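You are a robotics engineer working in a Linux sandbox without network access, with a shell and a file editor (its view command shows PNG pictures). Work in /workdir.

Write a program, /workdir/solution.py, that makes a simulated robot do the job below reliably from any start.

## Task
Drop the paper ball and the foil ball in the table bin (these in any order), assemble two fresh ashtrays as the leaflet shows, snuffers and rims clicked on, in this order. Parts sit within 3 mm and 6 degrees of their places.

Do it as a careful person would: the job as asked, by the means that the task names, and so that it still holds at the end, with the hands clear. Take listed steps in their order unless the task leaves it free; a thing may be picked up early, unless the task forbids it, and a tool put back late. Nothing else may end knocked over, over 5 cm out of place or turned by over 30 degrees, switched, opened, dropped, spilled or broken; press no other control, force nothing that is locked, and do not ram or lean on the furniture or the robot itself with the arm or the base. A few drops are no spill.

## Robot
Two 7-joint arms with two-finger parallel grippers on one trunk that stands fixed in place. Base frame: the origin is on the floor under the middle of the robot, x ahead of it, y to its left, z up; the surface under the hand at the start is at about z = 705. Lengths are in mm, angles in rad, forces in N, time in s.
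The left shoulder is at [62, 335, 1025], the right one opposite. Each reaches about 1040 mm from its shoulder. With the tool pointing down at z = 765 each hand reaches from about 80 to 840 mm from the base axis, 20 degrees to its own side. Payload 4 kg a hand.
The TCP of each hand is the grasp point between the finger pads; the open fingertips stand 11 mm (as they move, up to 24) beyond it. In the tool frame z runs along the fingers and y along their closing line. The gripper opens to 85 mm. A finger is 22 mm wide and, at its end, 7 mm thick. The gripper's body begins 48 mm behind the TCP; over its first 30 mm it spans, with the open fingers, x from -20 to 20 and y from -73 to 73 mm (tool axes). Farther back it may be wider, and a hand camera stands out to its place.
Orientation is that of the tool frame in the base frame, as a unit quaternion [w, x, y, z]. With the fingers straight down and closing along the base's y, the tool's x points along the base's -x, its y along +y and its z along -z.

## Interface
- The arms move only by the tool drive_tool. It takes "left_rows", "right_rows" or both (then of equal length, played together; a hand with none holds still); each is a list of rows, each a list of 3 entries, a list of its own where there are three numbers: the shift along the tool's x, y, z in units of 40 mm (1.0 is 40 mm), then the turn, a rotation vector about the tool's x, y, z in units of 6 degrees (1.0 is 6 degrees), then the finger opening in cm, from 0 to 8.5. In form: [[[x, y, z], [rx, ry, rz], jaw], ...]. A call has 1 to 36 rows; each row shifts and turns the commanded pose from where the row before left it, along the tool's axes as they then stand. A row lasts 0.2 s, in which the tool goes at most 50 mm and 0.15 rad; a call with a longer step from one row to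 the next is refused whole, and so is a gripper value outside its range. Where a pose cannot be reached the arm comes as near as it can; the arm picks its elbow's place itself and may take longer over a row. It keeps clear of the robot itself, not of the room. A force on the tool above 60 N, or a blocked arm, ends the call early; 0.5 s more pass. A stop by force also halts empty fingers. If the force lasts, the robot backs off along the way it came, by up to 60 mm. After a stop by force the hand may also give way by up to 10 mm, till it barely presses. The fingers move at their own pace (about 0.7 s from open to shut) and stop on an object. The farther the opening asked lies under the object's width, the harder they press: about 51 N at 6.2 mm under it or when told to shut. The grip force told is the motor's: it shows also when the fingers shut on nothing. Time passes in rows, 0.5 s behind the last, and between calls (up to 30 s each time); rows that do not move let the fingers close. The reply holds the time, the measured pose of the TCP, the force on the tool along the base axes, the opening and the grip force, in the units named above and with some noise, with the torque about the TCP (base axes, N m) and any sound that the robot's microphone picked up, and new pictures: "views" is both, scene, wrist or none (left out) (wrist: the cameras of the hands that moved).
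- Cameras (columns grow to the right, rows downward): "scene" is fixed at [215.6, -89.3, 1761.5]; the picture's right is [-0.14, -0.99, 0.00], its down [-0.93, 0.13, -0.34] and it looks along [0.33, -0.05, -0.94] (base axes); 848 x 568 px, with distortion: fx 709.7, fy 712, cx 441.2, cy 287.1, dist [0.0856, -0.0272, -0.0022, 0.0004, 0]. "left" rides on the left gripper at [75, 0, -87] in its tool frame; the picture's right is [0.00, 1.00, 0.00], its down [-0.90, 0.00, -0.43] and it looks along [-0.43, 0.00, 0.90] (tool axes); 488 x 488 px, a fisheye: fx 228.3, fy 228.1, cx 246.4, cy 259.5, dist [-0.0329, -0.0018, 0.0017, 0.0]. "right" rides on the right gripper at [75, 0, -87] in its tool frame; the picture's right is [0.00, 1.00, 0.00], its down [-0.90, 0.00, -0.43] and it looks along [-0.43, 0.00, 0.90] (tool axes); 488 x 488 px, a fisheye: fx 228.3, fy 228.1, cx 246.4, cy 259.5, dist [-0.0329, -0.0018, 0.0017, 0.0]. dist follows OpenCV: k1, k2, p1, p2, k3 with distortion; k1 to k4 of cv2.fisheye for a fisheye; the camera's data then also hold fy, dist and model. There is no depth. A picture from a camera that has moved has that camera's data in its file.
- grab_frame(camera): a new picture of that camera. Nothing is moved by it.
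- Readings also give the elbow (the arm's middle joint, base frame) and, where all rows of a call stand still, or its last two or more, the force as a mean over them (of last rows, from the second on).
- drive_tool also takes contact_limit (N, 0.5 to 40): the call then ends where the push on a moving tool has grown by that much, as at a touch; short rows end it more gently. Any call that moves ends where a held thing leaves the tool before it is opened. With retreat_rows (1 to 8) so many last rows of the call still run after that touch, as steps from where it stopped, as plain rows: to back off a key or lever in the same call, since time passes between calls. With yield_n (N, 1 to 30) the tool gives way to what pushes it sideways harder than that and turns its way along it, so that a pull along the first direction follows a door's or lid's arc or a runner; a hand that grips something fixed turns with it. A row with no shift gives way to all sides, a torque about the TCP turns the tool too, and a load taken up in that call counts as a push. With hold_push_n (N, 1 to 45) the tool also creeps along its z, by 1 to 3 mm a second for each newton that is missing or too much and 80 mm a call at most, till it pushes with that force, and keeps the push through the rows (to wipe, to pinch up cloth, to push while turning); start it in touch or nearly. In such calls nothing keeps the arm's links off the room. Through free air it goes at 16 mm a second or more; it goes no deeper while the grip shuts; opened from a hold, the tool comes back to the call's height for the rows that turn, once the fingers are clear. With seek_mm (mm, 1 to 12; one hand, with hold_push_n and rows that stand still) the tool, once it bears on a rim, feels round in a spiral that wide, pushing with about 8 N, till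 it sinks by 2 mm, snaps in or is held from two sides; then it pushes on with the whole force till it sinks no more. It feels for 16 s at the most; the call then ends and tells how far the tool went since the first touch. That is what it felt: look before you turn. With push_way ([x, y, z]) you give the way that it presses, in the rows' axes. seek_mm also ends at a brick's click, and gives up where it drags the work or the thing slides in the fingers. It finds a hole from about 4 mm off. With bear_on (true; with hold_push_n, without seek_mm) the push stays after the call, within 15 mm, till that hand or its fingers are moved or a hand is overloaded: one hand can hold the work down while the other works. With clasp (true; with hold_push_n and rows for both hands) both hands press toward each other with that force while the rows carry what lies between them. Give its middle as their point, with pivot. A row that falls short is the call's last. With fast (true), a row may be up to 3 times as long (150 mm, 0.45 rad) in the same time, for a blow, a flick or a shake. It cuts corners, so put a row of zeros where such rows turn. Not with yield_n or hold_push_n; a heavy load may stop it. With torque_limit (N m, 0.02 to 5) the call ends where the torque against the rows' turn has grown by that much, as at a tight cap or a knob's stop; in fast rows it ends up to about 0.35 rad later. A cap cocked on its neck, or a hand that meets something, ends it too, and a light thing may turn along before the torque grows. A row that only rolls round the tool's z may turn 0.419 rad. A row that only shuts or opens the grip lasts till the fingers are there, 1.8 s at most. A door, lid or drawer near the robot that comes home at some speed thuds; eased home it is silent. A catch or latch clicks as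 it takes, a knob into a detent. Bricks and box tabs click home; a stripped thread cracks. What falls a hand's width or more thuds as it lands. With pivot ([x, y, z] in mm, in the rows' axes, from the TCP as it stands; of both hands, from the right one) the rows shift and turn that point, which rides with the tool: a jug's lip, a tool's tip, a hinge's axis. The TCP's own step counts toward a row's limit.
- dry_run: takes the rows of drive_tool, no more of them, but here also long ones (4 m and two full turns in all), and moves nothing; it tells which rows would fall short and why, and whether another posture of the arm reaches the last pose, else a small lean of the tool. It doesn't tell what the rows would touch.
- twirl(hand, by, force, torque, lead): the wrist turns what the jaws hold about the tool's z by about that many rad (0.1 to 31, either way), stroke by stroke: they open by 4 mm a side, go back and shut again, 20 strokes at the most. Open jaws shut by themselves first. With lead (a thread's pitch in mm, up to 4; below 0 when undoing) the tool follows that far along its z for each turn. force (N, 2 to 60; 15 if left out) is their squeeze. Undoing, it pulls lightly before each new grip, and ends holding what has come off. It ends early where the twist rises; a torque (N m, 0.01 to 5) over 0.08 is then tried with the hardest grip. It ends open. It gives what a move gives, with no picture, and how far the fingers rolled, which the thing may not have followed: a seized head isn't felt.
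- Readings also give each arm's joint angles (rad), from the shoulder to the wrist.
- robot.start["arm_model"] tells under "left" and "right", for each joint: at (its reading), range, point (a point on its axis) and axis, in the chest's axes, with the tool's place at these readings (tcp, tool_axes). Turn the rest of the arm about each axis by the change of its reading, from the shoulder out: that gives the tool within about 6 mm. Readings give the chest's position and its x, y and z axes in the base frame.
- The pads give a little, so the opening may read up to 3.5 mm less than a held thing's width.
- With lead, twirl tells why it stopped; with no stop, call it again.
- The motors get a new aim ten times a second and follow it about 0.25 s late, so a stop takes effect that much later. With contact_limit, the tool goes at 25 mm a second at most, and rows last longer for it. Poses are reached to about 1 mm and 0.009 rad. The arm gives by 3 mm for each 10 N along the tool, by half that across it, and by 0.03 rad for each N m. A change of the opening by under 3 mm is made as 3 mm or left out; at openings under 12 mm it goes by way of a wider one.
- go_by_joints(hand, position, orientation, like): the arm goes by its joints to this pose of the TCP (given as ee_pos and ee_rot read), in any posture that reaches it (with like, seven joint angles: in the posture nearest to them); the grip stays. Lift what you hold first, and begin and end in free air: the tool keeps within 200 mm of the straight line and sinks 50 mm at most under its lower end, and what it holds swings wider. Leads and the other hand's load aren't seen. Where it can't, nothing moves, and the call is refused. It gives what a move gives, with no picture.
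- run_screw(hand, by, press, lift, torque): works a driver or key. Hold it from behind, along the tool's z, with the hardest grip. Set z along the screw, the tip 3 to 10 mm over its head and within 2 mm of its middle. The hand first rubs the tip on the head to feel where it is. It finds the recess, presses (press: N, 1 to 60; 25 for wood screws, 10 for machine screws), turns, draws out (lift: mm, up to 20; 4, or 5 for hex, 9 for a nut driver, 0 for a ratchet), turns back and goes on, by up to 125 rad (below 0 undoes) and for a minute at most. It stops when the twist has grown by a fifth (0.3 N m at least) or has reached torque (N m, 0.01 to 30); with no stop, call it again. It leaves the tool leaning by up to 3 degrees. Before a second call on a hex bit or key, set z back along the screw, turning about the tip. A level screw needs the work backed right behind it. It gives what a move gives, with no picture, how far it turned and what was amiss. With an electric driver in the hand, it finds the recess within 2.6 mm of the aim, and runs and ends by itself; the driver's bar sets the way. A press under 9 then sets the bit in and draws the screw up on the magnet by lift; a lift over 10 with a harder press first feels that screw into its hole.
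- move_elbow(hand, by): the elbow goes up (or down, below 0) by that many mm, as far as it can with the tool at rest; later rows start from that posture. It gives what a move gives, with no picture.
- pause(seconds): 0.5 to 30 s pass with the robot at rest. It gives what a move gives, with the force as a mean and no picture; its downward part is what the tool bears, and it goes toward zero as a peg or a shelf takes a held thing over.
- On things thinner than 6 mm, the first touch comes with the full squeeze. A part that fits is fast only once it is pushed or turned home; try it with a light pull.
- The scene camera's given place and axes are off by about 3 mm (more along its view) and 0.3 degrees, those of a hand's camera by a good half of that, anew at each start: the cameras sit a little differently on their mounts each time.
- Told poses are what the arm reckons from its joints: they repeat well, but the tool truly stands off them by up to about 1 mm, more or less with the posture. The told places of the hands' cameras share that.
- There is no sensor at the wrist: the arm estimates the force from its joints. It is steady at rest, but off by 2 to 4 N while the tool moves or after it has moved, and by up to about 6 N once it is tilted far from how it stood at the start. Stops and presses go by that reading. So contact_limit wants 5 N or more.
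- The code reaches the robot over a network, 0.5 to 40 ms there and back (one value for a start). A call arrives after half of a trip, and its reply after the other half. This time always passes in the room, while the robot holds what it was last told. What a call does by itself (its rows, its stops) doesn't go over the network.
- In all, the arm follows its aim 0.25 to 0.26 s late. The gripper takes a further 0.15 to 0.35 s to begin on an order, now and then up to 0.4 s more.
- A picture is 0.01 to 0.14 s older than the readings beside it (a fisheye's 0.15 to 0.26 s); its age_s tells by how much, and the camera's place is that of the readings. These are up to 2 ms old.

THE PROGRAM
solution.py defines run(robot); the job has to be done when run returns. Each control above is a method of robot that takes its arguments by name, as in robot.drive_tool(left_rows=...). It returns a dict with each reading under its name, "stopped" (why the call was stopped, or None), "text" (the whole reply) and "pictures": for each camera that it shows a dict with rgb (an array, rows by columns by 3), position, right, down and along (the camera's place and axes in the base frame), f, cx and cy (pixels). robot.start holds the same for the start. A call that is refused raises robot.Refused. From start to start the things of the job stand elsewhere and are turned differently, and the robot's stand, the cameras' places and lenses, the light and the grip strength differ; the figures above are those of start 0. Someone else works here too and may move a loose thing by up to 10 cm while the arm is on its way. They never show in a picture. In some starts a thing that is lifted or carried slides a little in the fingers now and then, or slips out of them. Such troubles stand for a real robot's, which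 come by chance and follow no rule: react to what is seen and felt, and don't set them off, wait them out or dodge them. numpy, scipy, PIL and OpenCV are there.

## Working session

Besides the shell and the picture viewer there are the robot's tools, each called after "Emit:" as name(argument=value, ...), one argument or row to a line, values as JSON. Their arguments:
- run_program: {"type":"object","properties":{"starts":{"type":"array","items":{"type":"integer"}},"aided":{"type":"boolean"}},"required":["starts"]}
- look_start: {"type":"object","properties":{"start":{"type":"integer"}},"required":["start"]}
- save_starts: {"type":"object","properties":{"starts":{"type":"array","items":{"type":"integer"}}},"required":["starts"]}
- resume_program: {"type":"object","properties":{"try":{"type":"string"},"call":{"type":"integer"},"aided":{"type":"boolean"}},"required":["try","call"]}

Start 0 reads:
time: 0.0
left_ee_pos: [452.0, 82.4, 1084.5]
left_ee_rot: [0.0, 0.001, 1.0, -0.001]
left_ft_force: [0.0, 0.0, 0.0]
left_moment: [0.0, 0.0, 0.0]
left_grip_width: 85.3
left_grip_force: 0.1
left_joint angles: [0.333, 0.389, -0.356, 1.272, 0.131, 1.501, 2.47]
left_elbow: [211.0, 283.9, 1415.0]
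right_ee_pos: [425.8, -338.4, 1105.7]
right_ee_rot: [0.002, 0.001, 1.0, 0.001]
right_ft_force: [0.0, 0.0, 0.0]
right_moment: [0.0, 0.0, 0.0]
right_grip_width: 85.3
right_grip_force: 0.0
right_joint angles: [2.082, -0.649, 1.332, 1.56, 0.637, 1.719, 2.442]
right_elbow: [191.0, -542.1, 1364.0]
chest position: [0.1, 0.2, 1024.9]
chest axes: [[1.0, -0.0004, 0.0], [0.0004, 1.0, 0.0], [0.0, 0.0, 1.0]]
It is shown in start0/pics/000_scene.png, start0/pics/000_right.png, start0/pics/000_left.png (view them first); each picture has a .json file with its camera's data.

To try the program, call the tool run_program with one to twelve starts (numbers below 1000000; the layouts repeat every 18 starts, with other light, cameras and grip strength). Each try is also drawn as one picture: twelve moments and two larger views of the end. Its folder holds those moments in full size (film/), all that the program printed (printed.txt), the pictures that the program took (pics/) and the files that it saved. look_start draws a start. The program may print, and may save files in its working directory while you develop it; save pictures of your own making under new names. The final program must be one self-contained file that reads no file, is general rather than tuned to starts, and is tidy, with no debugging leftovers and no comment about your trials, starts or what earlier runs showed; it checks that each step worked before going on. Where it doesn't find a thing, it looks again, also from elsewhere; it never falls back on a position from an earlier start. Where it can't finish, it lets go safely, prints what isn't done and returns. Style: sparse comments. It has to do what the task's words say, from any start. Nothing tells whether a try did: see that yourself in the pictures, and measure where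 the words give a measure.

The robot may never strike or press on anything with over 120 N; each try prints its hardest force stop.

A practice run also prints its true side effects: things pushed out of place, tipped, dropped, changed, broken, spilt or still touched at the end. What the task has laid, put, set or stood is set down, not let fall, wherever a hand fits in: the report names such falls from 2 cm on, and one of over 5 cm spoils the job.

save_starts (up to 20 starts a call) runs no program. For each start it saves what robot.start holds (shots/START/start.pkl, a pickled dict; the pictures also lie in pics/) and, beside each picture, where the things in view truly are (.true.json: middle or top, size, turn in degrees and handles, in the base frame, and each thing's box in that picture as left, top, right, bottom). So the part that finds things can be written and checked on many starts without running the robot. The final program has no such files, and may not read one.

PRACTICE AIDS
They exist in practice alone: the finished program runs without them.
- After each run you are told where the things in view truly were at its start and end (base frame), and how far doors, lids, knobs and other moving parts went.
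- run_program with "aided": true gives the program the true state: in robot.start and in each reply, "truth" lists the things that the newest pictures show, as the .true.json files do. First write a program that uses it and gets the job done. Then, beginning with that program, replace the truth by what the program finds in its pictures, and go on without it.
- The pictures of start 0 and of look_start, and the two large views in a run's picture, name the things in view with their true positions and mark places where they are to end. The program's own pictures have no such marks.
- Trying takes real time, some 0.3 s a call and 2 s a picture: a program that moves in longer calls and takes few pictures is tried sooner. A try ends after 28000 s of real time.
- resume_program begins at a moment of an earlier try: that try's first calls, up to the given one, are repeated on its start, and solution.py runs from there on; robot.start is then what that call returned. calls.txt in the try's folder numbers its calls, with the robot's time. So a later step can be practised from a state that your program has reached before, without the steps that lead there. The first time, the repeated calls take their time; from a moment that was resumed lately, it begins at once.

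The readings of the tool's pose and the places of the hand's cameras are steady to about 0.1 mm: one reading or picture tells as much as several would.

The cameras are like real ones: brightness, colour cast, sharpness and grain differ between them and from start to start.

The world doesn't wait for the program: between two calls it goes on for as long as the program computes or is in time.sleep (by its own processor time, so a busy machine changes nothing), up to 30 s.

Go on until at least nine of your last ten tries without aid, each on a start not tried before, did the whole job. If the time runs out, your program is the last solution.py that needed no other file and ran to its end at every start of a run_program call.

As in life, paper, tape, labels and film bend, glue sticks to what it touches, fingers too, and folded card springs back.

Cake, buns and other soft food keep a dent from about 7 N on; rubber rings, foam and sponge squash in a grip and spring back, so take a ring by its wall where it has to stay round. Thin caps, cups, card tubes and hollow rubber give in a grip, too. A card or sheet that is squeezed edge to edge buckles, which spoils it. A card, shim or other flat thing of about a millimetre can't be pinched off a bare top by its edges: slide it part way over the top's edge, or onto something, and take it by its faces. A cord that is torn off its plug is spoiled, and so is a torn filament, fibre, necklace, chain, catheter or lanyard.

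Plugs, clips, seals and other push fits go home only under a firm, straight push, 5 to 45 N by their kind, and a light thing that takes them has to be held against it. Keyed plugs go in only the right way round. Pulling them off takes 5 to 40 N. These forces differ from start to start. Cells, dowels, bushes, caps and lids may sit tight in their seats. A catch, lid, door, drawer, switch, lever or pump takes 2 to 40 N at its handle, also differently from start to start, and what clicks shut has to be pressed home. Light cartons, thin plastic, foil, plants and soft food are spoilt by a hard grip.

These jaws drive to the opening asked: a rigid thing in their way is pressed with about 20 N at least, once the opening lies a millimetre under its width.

```bash
cd /workdir; ls -laR . | head -50; cat start0/pics/*.json; nproc; python3 -c "import cv2, scipy, numpy; print(cv2.__version__, scipy.__version__, numpy.__version__)"
```

```text
.:
total 16
drwxr-xr-x  4 agent agent 4096 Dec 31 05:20 .
drwxr-xr-x 22 root  root  4096 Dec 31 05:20 ..
drwxr-xr-x  2 agent agent 4096 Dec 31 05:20 pics
drwxr-xr-x  3 agent agent 4096 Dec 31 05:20 start0

./pics:
total 8
drwxr-xr-x 2 agent agent 4096 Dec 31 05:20 .
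drwxr-xr-x 4 agent agent 4096 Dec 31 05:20 ..

./start0:
total 12
drwxr-xr-x 3 agent agent 4096 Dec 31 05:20 .
drwxr-xr-x 4 agent agent 4096 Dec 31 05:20 ..
drwxr-xr-x 2 agent agent 4096 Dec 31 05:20 pics

./start0/pics:
total 1376
drwxr-xr-x 2 agent agent   4096 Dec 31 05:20 .
drwxr-xr-x 3 agent agent   4096 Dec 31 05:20 ..
-rw-r--r-- 1 agent agent    267 Jan  1  1970 000_left.json
-rw-r--r-- 1 agent agent 342209 Jan  1  1970 000_left.png
-rw-r--r-- 1 agent agent    269 Jan  1  1970 000_right.json
-rw-r--r-- 1 agent agent 368708 Jan  1  1970 000_right.png
-rw-r--r-- 1 agent agent    271 Jan  1  1970 000_scene.json
-rw-r--r-- 1 agent agent 670086 Jan  1  1970 000_scene.png
{"position": [376.8, 83.0, 1171.6], "right": [0.003, 1.0, -0.0018], "down": [0.9028, -0.0019, 0.4301], "along": [0.4301, -0.0029, -0.9028], "f": 228.3, "cx": 246.4, "cy": 259.5, "fy": 228.1, "dist": [-0.0329, -0.0018, 0.0017, 0.0], "model": "fisheye", "age_s": 0.168}{"position": [349.8, -337.7, 1193.1], "right": [0.0032, 1.0, 0.0013], "down": [0.9013, -0.0034, 0.4331], "along": [0.4331, -0.0002, -0.9013], "f": 228.3, "cx": 246.4, "cy": 259.5, "fy": 228.1, "dist": [-0.0329, -0.0018, 0.0017, 0.0], "model": "fisheye", "age_s": 0.224}{"position": [215.6, -89.3, 1761.5], "right": [-0.1392, -0.9903, 0.0], "down": [-0.932, 0.131, -0.338], "along": [0.3347, -0.047, -0.9411], "f": 709.7, "cx": 441.2, "cy": 287.1, "fy": 712.0, "dist": [0.0856, -0.0272, -0.0022, 0.0004, 0], "model": "radial", "age_s": 0.04}2
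4.12.0 1.16.1 2.3.5
```

View /workdir/start0/pics/000_scene.png

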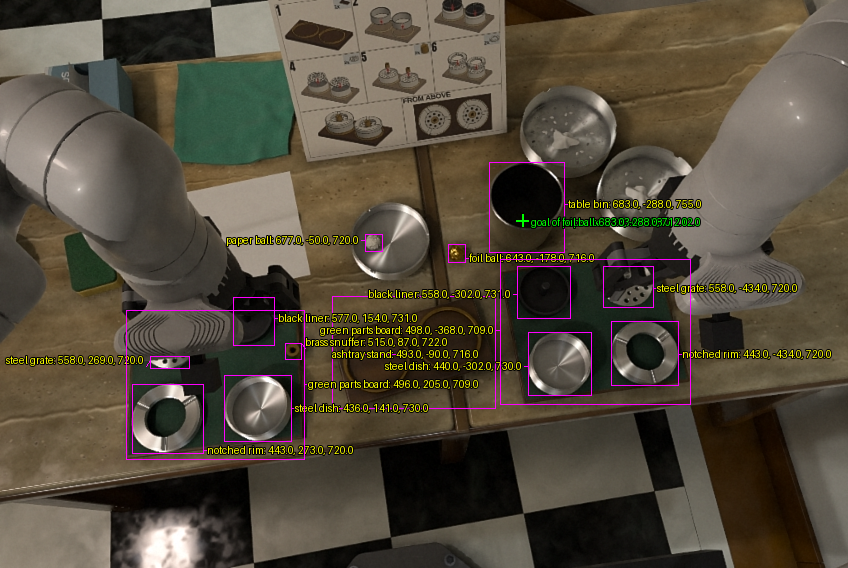

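View /workdir/start0/pics/000_right.png

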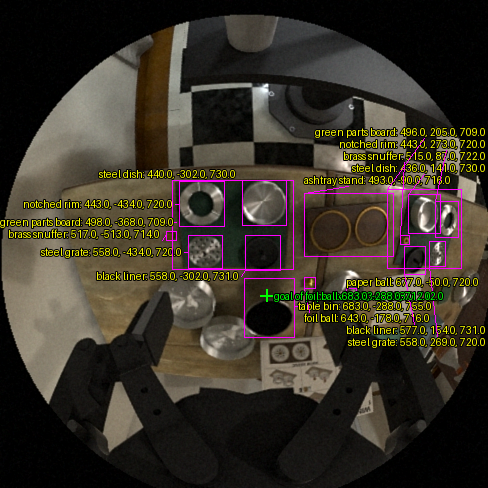

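View /workdir/start0/pics/000_left.png

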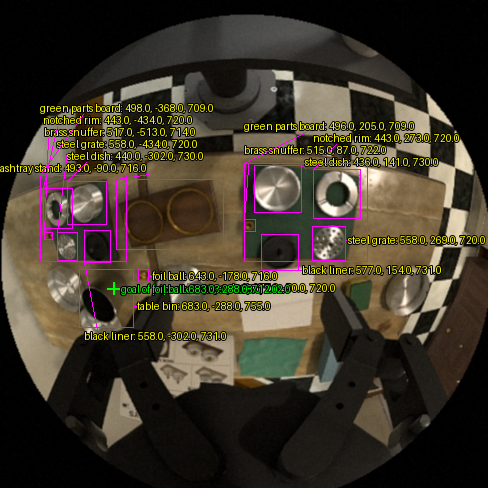

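Emit:
save_starts(
  starts=[0,1,2,3,4,5,6,7,8,9,10,11,12,13,14,15,16,17],
)

```text
shots/0: start.pkl, pics/000_scene.true.json, pics/000_right.true.json, pics/000_left.true.json
shots/1: start.pkl, pics/000_scene.true.json, pics/000_right.true.json, pics/000_left.true.json
shots/2: start.pkl, pics/000_scene.true.json, pics/000_right.true.json, pics/000_left.true.json
shots/3: start.pkl, pics/000_scene.true.json, pics/000_right.true.json, pics/000_left.true.json
shots/4: start.pkl, pics/000_scene.true.json, pics/000_right.true.json, pics/000_left.true.json
shots/5: start.pkl, pics/000_scene.true.json, pics/000_right.true.json, pics/000_left.true.json
shots/6: start.pkl, pics/000_scene.true.json, pics/000_right.true.json, pics/000_left.true.json
shots/7: start.pkl, pics/000_scene.true.json, pics/000_right.true.json, pics/000_left.true.json
shots/8: start.pkl, pics/000_scene.true.json, pics/000_right.true.json, pics/000_left.true.json
shots/9: start.pkl, pics/000_scene.true.json, pics/000_right.true.json, pics/000_left.true.json
shots/10: start.pkl, pics/000_scene.true.json, pics/000_right.true.json, pics/000_left.true.json
shots/11: start.pkl, pics/000_scene.true.json, pics/000_right.true.json, pics/000_left.true.json
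shots/12: start.pkl, pics/000_scene.true.json, pics/000_right.true.json, pics/000_left.true.json
shots/13: start.pkl, pics/000_scene.true.json, pics/000_right.true.json, pics/000_left.true.json
shots/14: start.pkl, pics/000_scene.true.json, pics/000_right.true.json, pics/000_left.true.json
shots/15: start.pkl, pics/000_scene.true.json, pics/000_right.true.json, pics/000_left.true.json
shots/16: start.pkl, pics/000_scene.true.json, pics/000_right.true.json, pics/000_left.true.json
shots/17: start.pkl, pics/000_scene.true.json, pics/000_right.true.json, pics/000_left.true.json
```

```bash
cd /workdir; ls -R shots/0; for c in scene left right; do echo; echo $c; python3 -c "
import json
d=json.load(open('shots/0/pics/000_$c.true.json'))
print(type(d))
if isinstance(d,dict):
  for k,v in d.items():
    if isinstance(v,list):
      for t in v: print(k,t)
    else: print(k,v)
else:
  for t in d: print(t)
"; done
python3 -c "
import pickle
d=pickle.load(open('shots/0/start.pkl','rb'))
for k,v in d.items():
    if k=='pictures':
        for c,p in v.items(): print(c,{a:(b if a!='rgb' else b.shape) for a,b in p.items()})
    else: print(k,v)
"
```

```text
shots/0:
pics
start.pkl

shots/0/pics:
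000_left.json
000_left.png
000_left.true.json
000_right.json
000_right.png
000_right.true.json
000_scene.json
000_scene.png
000_scene.true.json

scene
<class 'dict'>
time_s 0.0
things {'name': 'paper ball', 'centre': [677.0, -50.0, 720.0], 'size': [28.0, 26.0, 23.0], 'yaw': -92.0, 'tilt': 0, 'foot_top_z': [709.0, 732.0], 'box': [365, 234, 382, 251]}
things {'name': 'table bin', 'centre': [683.0, -288.0, 755.0], 'size': [112.0, 109.0, 100.0], 'yaw': -87.0, 'tilt': 0, 'foot_top_z': [705.0, 805.0], 'box': [489, 162, 564, 252]}
things {'name': 'foil ball', 'centre': [643.0, -178.0, 716.0], 'size': [28.0, 26.0, 23.0], 'yaw': -17.0, 'tilt': 0, 'foot_top_z': [705.0, 728.0], 'box': [448, 244, 465, 262]}
things {'name': 'ashtray stand', 'centre': [493.0, -90.0, 716.0], 'size': [226.0, 114.0, 23.0], 'yaw': -81.0, 'tilt': 0, 'foot_top_z': [705.0, 728.0], 'box': [332, 296, 495, 408]}
things {'name': 'steel dish', 'centre': [436.0, 141.0, 730.0], 'size': [88.0, 88.0, 34.0], 'yaw': -92.0, 'tilt': 0, 'foot_top_z': [713.0, 747.0], 'box': [224, 375, 291, 441]}
things {'name': 'black liner', 'centre': [577.0, 154.0, 731.0], 'size': [80.0, 80.0, 37.0], 'yaw': 0.0, 'tilt': 0, 'foot_top_z': [713.0, 750.0], 'box': [233, 297, 274, 345]}
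things {'name': 'steel grate', 'centre': [558.0, 269.0, 720.0], 'size': [80.0, 80.0, 14.0], 'yaw': -92.0, 'tilt': 0, 'foot_top_z': [713.0, 727.0], 'box': [150, 356, 189, 368]}
things {'name': 'steel dish', 'centre': [440.0, -302.0, 730.0], 'size': [88.0, 88.0, 34.0], 'yaw': -90.0, 'tilt': 0, 'foot_top_z': [713.0, 747.0], 'box': [528, 332, 591, 395]}
things {'name': 'black liner', 'centre': [558.0, -302.0, 731.0], 'size': [80.0, 80.0, 37.0], 'yaw': -90.0, 'tilt': 0, 'foot_top_z': [713.0, 750.0], 'box': [517, 266, 570, 318]}
things {'name': 'steel grate', 'centre': [558.0, -434.0, 720.0], 'size': [80.0, 80.0, 14.0], 'yaw': -90.0, 'tilt': 0, 'foot_top_z': [713.0, 727.0], 'box': [603, 266, 653, 307]}
things {'name': 'brass snuffer', 'centre': [515.0, 87.0, 722.0], 'size': [20.0, 19.0, 18.0], 'yaw': 88.0, 'tilt': 0, 'foot_top_z': [713.0, 731.0], 'box': [285, 343, 301, 359]}
things {'name': 'notched rim', 'centre': [443.0, 273.0, 720.0], 'size': [95.0, 95.0, 15.0], 'yaw': 178.0, 'tilt': 0, 'foot_top_z': [713.0, 728.0], 'box': [132, 384, 203, 453]}
things {'name': 'brass snuffer', 'centre': [517.0, -513.0, 714.0], 'size': [20.0, 19.0, 18.0], 'yaw': -4.0, 'tilt': 90, 'foot_top_z': [705.0, 724.0]}
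things {'name': 'notched rim', 'centre': [443.0, -434.0, 720.0], 'size': [95.0, 95.0, 15.0], 'yaw': 180.0, 'tilt': 0, 'foot_top_z': [713.0, 728.0], 'box': [611, 321, 678, 385]}
things {'name': 'green parts board', 'centre': [496.0, 205.0, 709.0], 'size': [250.0, 210.0, 8.0], 'yaw': -92.0, 'tilt': 0, 'foot_top_z': [705.0, 713.0], 'box': [126, 310, 304, 459]}
things {'name': 'green parts board', 'centre': [498.0, -368.0, 709.0], 'size': [250.0, 210.0, 8.0], 'yaw': -90.0, 'tilt': 0, 'foot_top_z': [705.0, 713.0], 'box': [500, 259, 690, 404]}

left
<class 'dict'>
time_s 0.0
things {'name': 'paper ball', 'centre': [677.0, -50.0, 720.0], 'size': [28.0, 26.0, 23.0], 'yaw': -92.0, 'tilt': 0, 'foot_top_z': [709.0, 732.0], 'box': [187, 283, 199, 295]}
things {'name': 'table bin', 'centre': [683.0, -288.0, 755.0], 'size': [112.0, 109.0, 100.0], 'yaw': -87.0, 'tilt': 0, 'foot_top_z': [705.0, 805.0], 'box': [79, 269, 133, 327]}
things {'name': 'foil ball', 'centre': [643.0, -178.0, 716.0], 'size': [28.0, 26.0, 23.0], 'yaw': -17.0, 'tilt': 0, 'foot_top_z': [705.0, 728.0], 'box': [138, 269, 148, 281]}
things {'name': 'ashtray stand', 'centre': [493.0, -90.0, 716.0], 'size': [226.0, 114.0, 23.0], 'yaw': -81.0, 'tilt': 0, 'foot_top_z': [705.0, 728.0], 'box': [116, 179, 223, 249]}
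things {'name': 'steel dish', 'centre': [436.0, 141.0, 730.0], 'size': [88.0, 88.0, 34.0], 'yaw': -92.0, 'tilt': 0, 'foot_top_z': [713.0, 747.0], 'box': [254, 165, 301, 212]}
things {'name': 'black liner', 'centre': [577.0, 154.0, 731.0], 'size': [80.0, 80.0, 37.0], 'yaw': 0.0, 'tilt': 0, 'foot_top_z': [713.0, 750.0], 'box': [261, 234, 298, 270]}
things {'name': 'steel grate', 'centre': [558.0, 269.0, 720.0], 'size': [80.0, 80.0, 14.0], 'yaw': -92.0, 'tilt': 0, 'foot_top_z': [713.0, 727.0], 'box': [312, 226, 345, 260]}
things {'name': 'steel dish', 'centre': [440.0, -302.0, 730.0], 'size': [88.0, 88.0, 34.0], 'yaw': -90.0, 'tilt': 0, 'foot_top_z': [713.0, 747.0], 'box': [67, 181, 106, 224]}
things {'name': 'black liner', 'centre': [558.0, -302.0, 731.0], 'size': [80.0, 80.0, 37.0], 'yaw': -90.0, 'tilt': 0, 'foot_top_z': [713.0, 750.0], 'box': [84, 230, 110, 262]}
things {'name': 'steel grate', 'centre': [558.0, -434.0, 720.0], 'size': [80.0, 80.0, 14.0], 'yaw': -90.0, 'tilt': 0, 'foot_top_z': [713.0, 727.0], 'box': [57, 232, 77, 260]}
things {'name': 'brass snuffer', 'centre': [515.0, 87.0, 722.0], 'size': [20.0, 19.0, 18.0], 'yaw': 88.0, 'tilt': 0, 'foot_top_z': [713.0, 731.0], 'box': [244, 219, 255, 231]}
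things {'name': 'notched rim', 'centre': [443.0, 273.0, 720.0], 'size': [95.0, 95.0, 15.0], 'yaw': 178.0, 'tilt': 0, 'foot_top_z': [713.0, 728.0], 'box': [313, 169, 360, 218]}
things {'name': 'brass snuffer', 'centre': [517.0, -513.0, 714.0], 'size': [20.0, 19.0, 18.0], 'yaw': -4.0, 'tilt': 90, 'foot_top_z': [705.0, 724.0], 'box': [44, 232, 52, 239]}
things {'name': 'notched rim', 'centre': [443.0, -434.0, 720.0], 'size': [95.0, 95.0, 15.0], 'yaw': 180.0, 'tilt': 0, 'foot_top_z': [713.0, 728.0], 'box': [43, 188, 72, 228]}
things {'name': 'green parts board', 'centre': [496.0, 205.0, 709.0], 'size': [250.0, 210.0, 8.0], 'yaw': -92.0, 'tilt': 0, 'foot_top_z': [705.0, 713.0], 'box': [244, 163, 367, 261]}
things {'name': 'green parts board', 'centre': [498.0, -368.0, 709.0], 'size': [250.0, 210.0, 8.0], 'yaw': -90.0, 'tilt': 0, 'foot_top_z': [705.0, 713.0], 'box': [40, 175, 126, 261]}

right
<class 'dict'>
time_s 0.0
things {'name': 'paper ball', 'centre': [677.0, -50.0, 720.0], 'size': [28.0, 26.0, 23.0], 'yaw': -92.0, 'tilt': 0, 'foot_top_z': [709.0, 732.0], 'box': [346, 288, 356, 298]}
things {'name': 'table bin', 'centre': [683.0, -288.0, 755.0], 'size': [112.0, 109.0, 100.0], 'yaw': -87.0, 'tilt': 0, 'foot_top_z': [705.0, 805.0], 'box': [244, 278, 294, 337]}
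things {'name': 'foil ball', 'centre': [643.0, -178.0, 716.0], 'size': [28.0, 26.0, 23.0], 'yaw': -17.0, 'tilt': 0, 'foot_top_z': [705.0, 728.0], 'box': [304, 277, 315, 288]}
things {'name': 'ashtray stand', 'centre': [493.0, -90.0, 716.0], 'size': [226.0, 114.0, 23.0], 'yaw': -81.0, 'tilt': 0, 'foot_top_z': [705.0, 728.0], 'box': [304, 193, 393, 256]}
things {'name': 'steel dish', 'centre': [436.0, 141.0, 730.0], 'size': [88.0, 88.0, 34.0], 'yaw': -92.0, 'tilt': 0, 'foot_top_z': [713.0, 747.0], 'box': [408, 194, 440, 233]}
things {'name': 'black liner', 'centre': [577.0, 154.0, 731.0], 'size': [80.0, 80.0, 37.0], 'yaw': 0.0, 'tilt': 0, 'foot_top_z': [713.0, 750.0], 'box': [404, 246, 425, 274]}
things {'name': 'steel grate', 'centre': [558.0, 269.0, 720.0], 'size': [80.0, 80.0, 14.0], 'yaw': -92.0, 'tilt': 0, 'foot_top_z': [713.0, 727.0], 'box': [429, 241, 445, 266]}
things {'name': 'steel dish', 'centre': [440.0, -302.0, 730.0], 'size': [88.0, 88.0, 34.0], 'yaw': -90.0, 'tilt': 0, 'foot_top_z': [713.0, 747.0], 'box': [242, 180, 286, 225]}
things {'name': 'black liner', 'centre': [558.0, -302.0, 731.0], 'size': [80.0, 80.0, 37.0], 'yaw': -90.0, 'tilt': 0, 'foot_top_z': [713.0, 750.0], 'box': [245, 235, 280, 270]}
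things {'name': 'steel grate', 'centre': [558.0, -434.0, 720.0], 'size': [80.0, 80.0, 14.0], 'yaw': -90.0, 'tilt': 0, 'foot_top_z': [713.0, 727.0], 'box': [188, 235, 222, 268]}
things {'name': 'brass snuffer', 'centre': [515.0, 87.0, 722.0], 'size': [20.0, 19.0, 18.0], 'yaw': 88.0, 'tilt': 0, 'foot_top_z': [713.0, 731.0], 'box': [400, 235, 409, 244]}
things {'name': 'notched rim', 'centre': [443.0, 273.0, 720.0], 'size': [95.0, 95.0, 15.0], 'yaw': 178.0, 'tilt': 0, 'foot_top_z': [713.0, 728.0], 'box': [435, 201, 458, 237]}
things {'name': 'brass snuffer', 'centre': [517.0, -513.0, 714.0], 'size': [20.0, 19.0, 18.0], 'yaw': -4.0, 'tilt': 90, 'foot_top_z': [705.0, 724.0], 'box': [166, 231, 176, 240]}
things {'name': 'notched rim', 'centre': [443.0, -434.0, 720.0], 'size': [95.0, 95.0, 15.0], 'yaw': 180.0, 'tilt': 0, 'foot_top_z': [713.0, 728.0], 'box': [179, 181, 224, 226]}
things {'name': 'green parts board', 'centre': [496.0, 205.0, 709.0], 'size': [250.0, 210.0, 8.0], 'yaw': -92.0, 'tilt': 0, 'foot_top_z': [705.0, 713.0], 'box': [387, 189, 461, 268]}
things {'name': 'green parts board', 'centre': [498.0, -368.0, 709.0], 'size': [250.0, 210.0, 8.0], 'yaw': -90.0, 'tilt': 0, 'foot_top_z': [705.0, 713.0], 'box': [172, 180, 293, 269]}
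stopped None
text time: 0.0
left_ee_pos: [452.0, 82.4, 1084.5]
left_ee_rot: [0.0, 0.001, 1.0, -0.001]
left_ft_force: [0.0, 0.0, 0.0]
left_moment: [0.0, 0.0, 0.0]
left_grip_width: 85.3
left_grip_force: 0.1
left_joint angles: [0.333, 0.389, -0.356, 1.272, 0.131, 1.501, 2.47]
left_elbow: [211.0, 283.9, 1415.0]
right_ee_pos: [425.8, -338.4, 1105.7]
right_ee_rot: [0.002, 0.001, 1.0, 0.001]
right_ft_force: [0.0, 0.0, 0.0]
right_moment: [0.0, 0.0, 0.0]
right_grip_width: 85.3
right_grip_force: 0.0
right_joint angles: [2.082, -0.649, 1.332, 1.56, 0.637, 1.719, 2.442]
right_elbow: [191.0, -542.1, 1364.0]
chest position: [0.1, 0.2, 1024.9]
chest axes: [[1.0, -0.0004, 0.0], [0.0004, 1.0, 0.0], [0.0, 0.0, 1.0]]
time 0.0
left_ee_pos [452.0, 82.4, 1084.5]
left_ee_rot [0.0, 0.001, 1.0, -0.001]
left_ft_force [0.0, 0.0, 0.0]
left_moment [0.0, 0.0, 0.0]
left_grip_width 85.3
left_grip_force 0.1
left_joint angles [0.333, 0.389, -0.356, 1.272, 0.131, 1.501, 2.47]
left_elbow [211.0, 283.9, 1415.0]
right_ee_pos [425.8, -338.4, 1105.7]
right_ee_rot [0.002, 0.001, 1.0, 0.001]
right_ft_force [0.0, 0.0, 0.0]
right_moment [0.0, 0.0, 0.0]
right_grip_width 85.3
right_grip_force 0.0
right_joint angles [2.082, -0.649, 1.332, 1.56, 0.637, 1.719, 2.442]
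right_elbow [191.0, -542.1, 1364.0]
chest position [0.1, 0.2, 1024.9]
chest axes [[1.0, -0.0004, 0.0], [0.0004, 1.0, 0.0], [0.0, 0.0, 1.0]]
scene {'position': array([ 215.6,  -89.3, 1761.5]), 'right': array([-0.1392, -0.9903,  0.    ]), 'down': array([-0.932,  0.131, -0.338]), 'along': array([ 0.3347, -0.047 , -0.9411]), 'f': 709.7, 'cx': 441.2, 'cy': 287.1, 'fy': 712.0, 'dist': array([ 0.0856, -0.0272, -0.0022,  0.0004,  0.    ]), 'model': 'radial', 'age_s': 0.04, 'rgb': (568, 848, 3)}
right {'position': array([ 349.8, -337.7, 1193.1]), 'right': array([0.0032, 1.    , 0.0013]), 'down': array([ 0.9013, -0.0034,  0.4331]), 'along': array([ 4.331e-01, -2.000e-04, -9.013e-01]), 'f': 228.3, 'cx': 246.4, 'cy': 259.5, 'fy': 228.1, 'dist': array([-0.0329, -0.0018,  0.0017,  0.    ]), 'model': 'fisheye', 'age_s': 0.224, 'rgb': (488, 488, 3)}
left {'position': array([ 376.8,   83. , 1171.6]), 'right': array([ 0.003 ,  1.    , -0.0018]), 'down': array([ 0.9028, -0.0019,  0.4301]), 'along': array([ 0.4301, -0.0029, -0.9028]), 'f': 228.3, 'cx': 246.4, 'cy': 259.5, 'fy': 228.1, 'dist': array([-0.0329, -0.0018,  0.0017,  0.    ]), 'model': 'fisheye', 'age_s': 0.168, 'rgb': (488, 488, 3)}
arm_model {'left': {'at': [0.33266, 0.38991, -0.35605, 1.27269, 0.13107, 1.50116, 2.46947], 'range': [[-3.05433, 3.05433], [-2.19911, 2.19911], [-3.05433, 3.05433], [0.03491, 2.53073], [-3.05433, 3.05433], [-2.04204, 2.04204], [-3.05433, 3.05433]], 'point': [[60.0, 330.0, -128.4], [61.8, 335.1, 0.0], [139.4, 315.0, 194.6], [211.1, 283.9, 390.0], [369.8, 149.3, 376.5], [452.3, 83.3, 369.2], [452.1, 82.8, 201.7]], 'axis': [[0.0, 0.0, -1.0], [0.3265, 0.9452, 0.0], [0.3593, -0.1241, 0.9249], [0.6108, 0.7806, -0.1325], [0.78, -0.622, -0.069], [0.6234, 0.7819, -0.0021], [-0.0008, -0.002, -1.0]], 'slides': [False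, False, False, False, False, False, False], 'tcp': [451.9, 82.5, 59.7], 'tool_axes': [[-1.0, 0.0008, 0.0008], [0.0008, 1.0, -0.002], [-0.0008, -0.002, -1.0]]}, 'right': {'at': [2.0827, -0.64909, 1.33081, 1.5612, 0.63687, 1.71985, 2.44154], 'range': [[-3.05433, 3.05433], [-2.19911, 2.19911], [-3.05433, 3.05433], [0.03491, 2.53073], [-3.05433, 3.05433], [-2.04204, 2.04204], [-3.05433, 3.05433]], 'point': [[60.0, -330.0, -128.4], [64.7, -327.4, 0.0], [132.5, -435.1, 167.6], [191.1, -542.4, 339.0], [345.1, -406.3, 374.2], [425.2, -338.8, 390.3], [425.5, -338.5, 222.8]], 'axis': [[0.0, 0.0, 1.0], [-0.8718, -0.4899, 0.0], [-0.2961, 0.5269, -0.7967], [-0.5863, 0.5582, 0.5871], [-0.7569, -0.6358, -0.1513], [-0.6431, 0.7658, -0.0009], [-0.0028, -0.0011, 1.0]], 'slides': [False, False, False, False, False, False, False], 'tcp': [425.9, -338.3, 80.8], 'tool_axes': [[-1.0, 0.0015, -0.0028], [0.0015, 1.0, 0.0011], [0.0028, 0.0011, -1.0]]}}
```

View /workdir/shots/0/pics/000_scene.png

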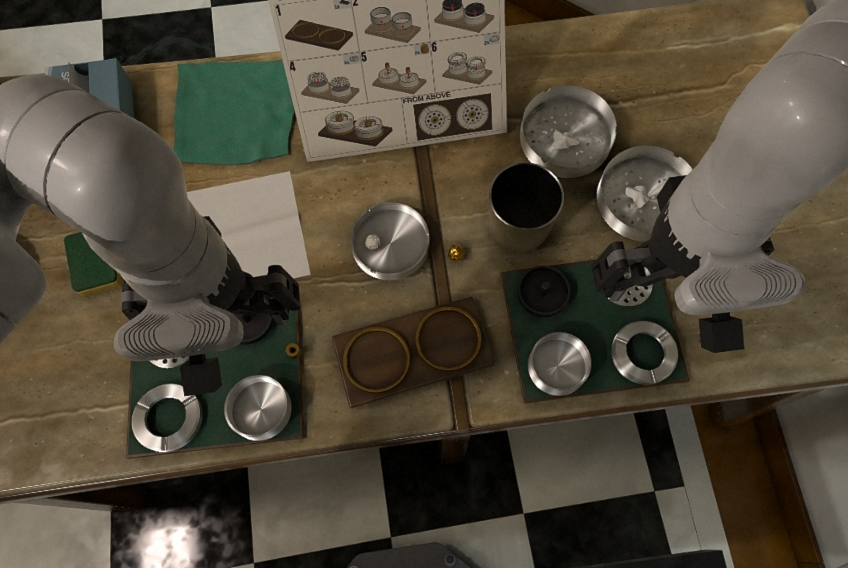

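```bash
cd /workdir; mkdir -p dev view; cat > dev/truth.py <<'E'
import json,sys
def truth(s):
    out=[]
    for c in ('scene','left','right'):
        for t in json.load(open(f'/workdir/shots/{s}/pics/000_{c}.true.json'))['things']:
            if not any(o['name']==t['name'] and o.get('centre')==t.get('centre') for o in out): out.append(t)
    return out
if __name__=='__main__':
    for s in map(int,sys.argv[1:]):
        print('START',s)
        for t in sorted(truth(s),key=lambda t:t['name']):
            print('  ',t['name'],[int(v) for v in t['centre']],[int(v) for v in t['size']],t['yaw'],t['tilt'],t['foot_top_z'],{k:v for k,v in t.items() if k not in('name','centre','size','yaw','tilt','foot_top_z','box')} or '')
E
python3 dev/truth.py 1 2 3 4 5 6
python3 -c "
from PIL import Image
for k in range(3):
    im=Image.new('RGB',(848*2,568*3))
    for i in range(6):
        im.paste(Image.open(f'shots/{k*6+i}/pics/000_scene.png'),((i%2)*848,(i//2)*568))
    im.save(f'view/m{k}.png')
im=Image.open('shots/0/pics/000_scene.png').crop((265,0,520,170)).resize((1275,850),Image.LANCZOS).save('view/leaf.png')
"
```

```text
START 1
   ashtray stand [581, -104, 716] [226, 114, 23] -87.0 0 [705.0, 728.0] 
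   black liner [608, 102, 731] [80, 80, 37] -90.0 0 [713.0, 750.0] 
   black liner [601, -299, 731] [80, 80, 37] -91.0 0 [713.0, 750.0] 
   brass snuffer [534, 201, 722] [20, 19, 18] -15.0 0 [713.0, 731.0] 
   brass snuffer [544, -364, 722] [20, 19, 18] 179.0 0 [713.0, 731.0] 
   foil ball [748, -127, 720] [28, 26, 23] 45.0 0 [709.0, 732.0] 
   green parts board [540, -364, 709] [250, 210, 8] -91.0 0 [705.0, 713.0] 
   green parts board [548, 168, 709] [250, 210, 8] -90.0 0 [705.0, 713.0] 
   notched rim [483, 292, 719] [95, 95, 15] 174.0 8 [703.0, 735.0] 
   notched rim [452, -430, 720] [95, 95, 15] -158.0 0 [713.0, 728.0] 
   paper ball [755, -70, 720] [28, 26, 23] -76.0 0 [709.0, 732.0] 
   steel dish [493, 85, 730] [88, 88, 34] -15.0 0 [713.0, 747.0] 
   steel dish [483, -297, 730] [88, 88, 34] -91.0 0 [713.0, 747.0] 
   steel grate [633, 252, 720] [80, 80, 14] 44.0 0 [713.0, 727.0] 
   steel grate [599, -431, 720] [80, 80, 14] -91.0 0 [713.0, 727.0] 
   table bin [726, -280, 755] [112, 109, 100] -86.0 0 [705.0, 805.0] 
START 2
   ashtray stand [480, 110, 716] [226, 114, 23] -88.0 0 [705.0, 728.0] 
   black liner [565, 299, 730] [80, 80, 37] 169.0 10 [704.0, 756.0] 
   black liner [508, -102, 731] [80, 80, 37] -90.0 0 [713.0, 750.0] 
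   brass snuffer [390, 228, 714] [20, 19, 18] 175.0 90 [702.0, 727.0] 
   brass snuffer [489, -316, 714] [20, 19, 18] 0.0 90 [705.0, 724.0] 
   foil ball [591, 13, 716] [28, 26, 23] -47.0 0 [705.0, 728.0] 
   green parts board [448, -168, 709] [250, 210, 8] -90.0 0 [705.0, 713.0] 
   notched rim [424, 483, 720] [95, 95, 15] 169.0 0 [713.0, 728.0] 
   notched rim [393, -234, 720] [95, 95, 15] 180.0 0 [713.0, 728.0] 
   paper ball [639, 138, 720] [28, 26, 23] -98.0 0 [709.0, 732.0] Traceback (most recent call last):
  File "/workdir/dev/truth.py", line 12, in <module>
    print('  ',t['name'],[int(v) for v in t['centre']],[int(v) for v in t['size']],t['yaw'],t['tilt'],t['foot_top_z'],{k:v for k,v in t.items() if k not in('name','centre','size','yaw','tilt','foot_top_z','box')} or '')
                                                                        ~^^^^^^^^
KeyError: 'size'
```

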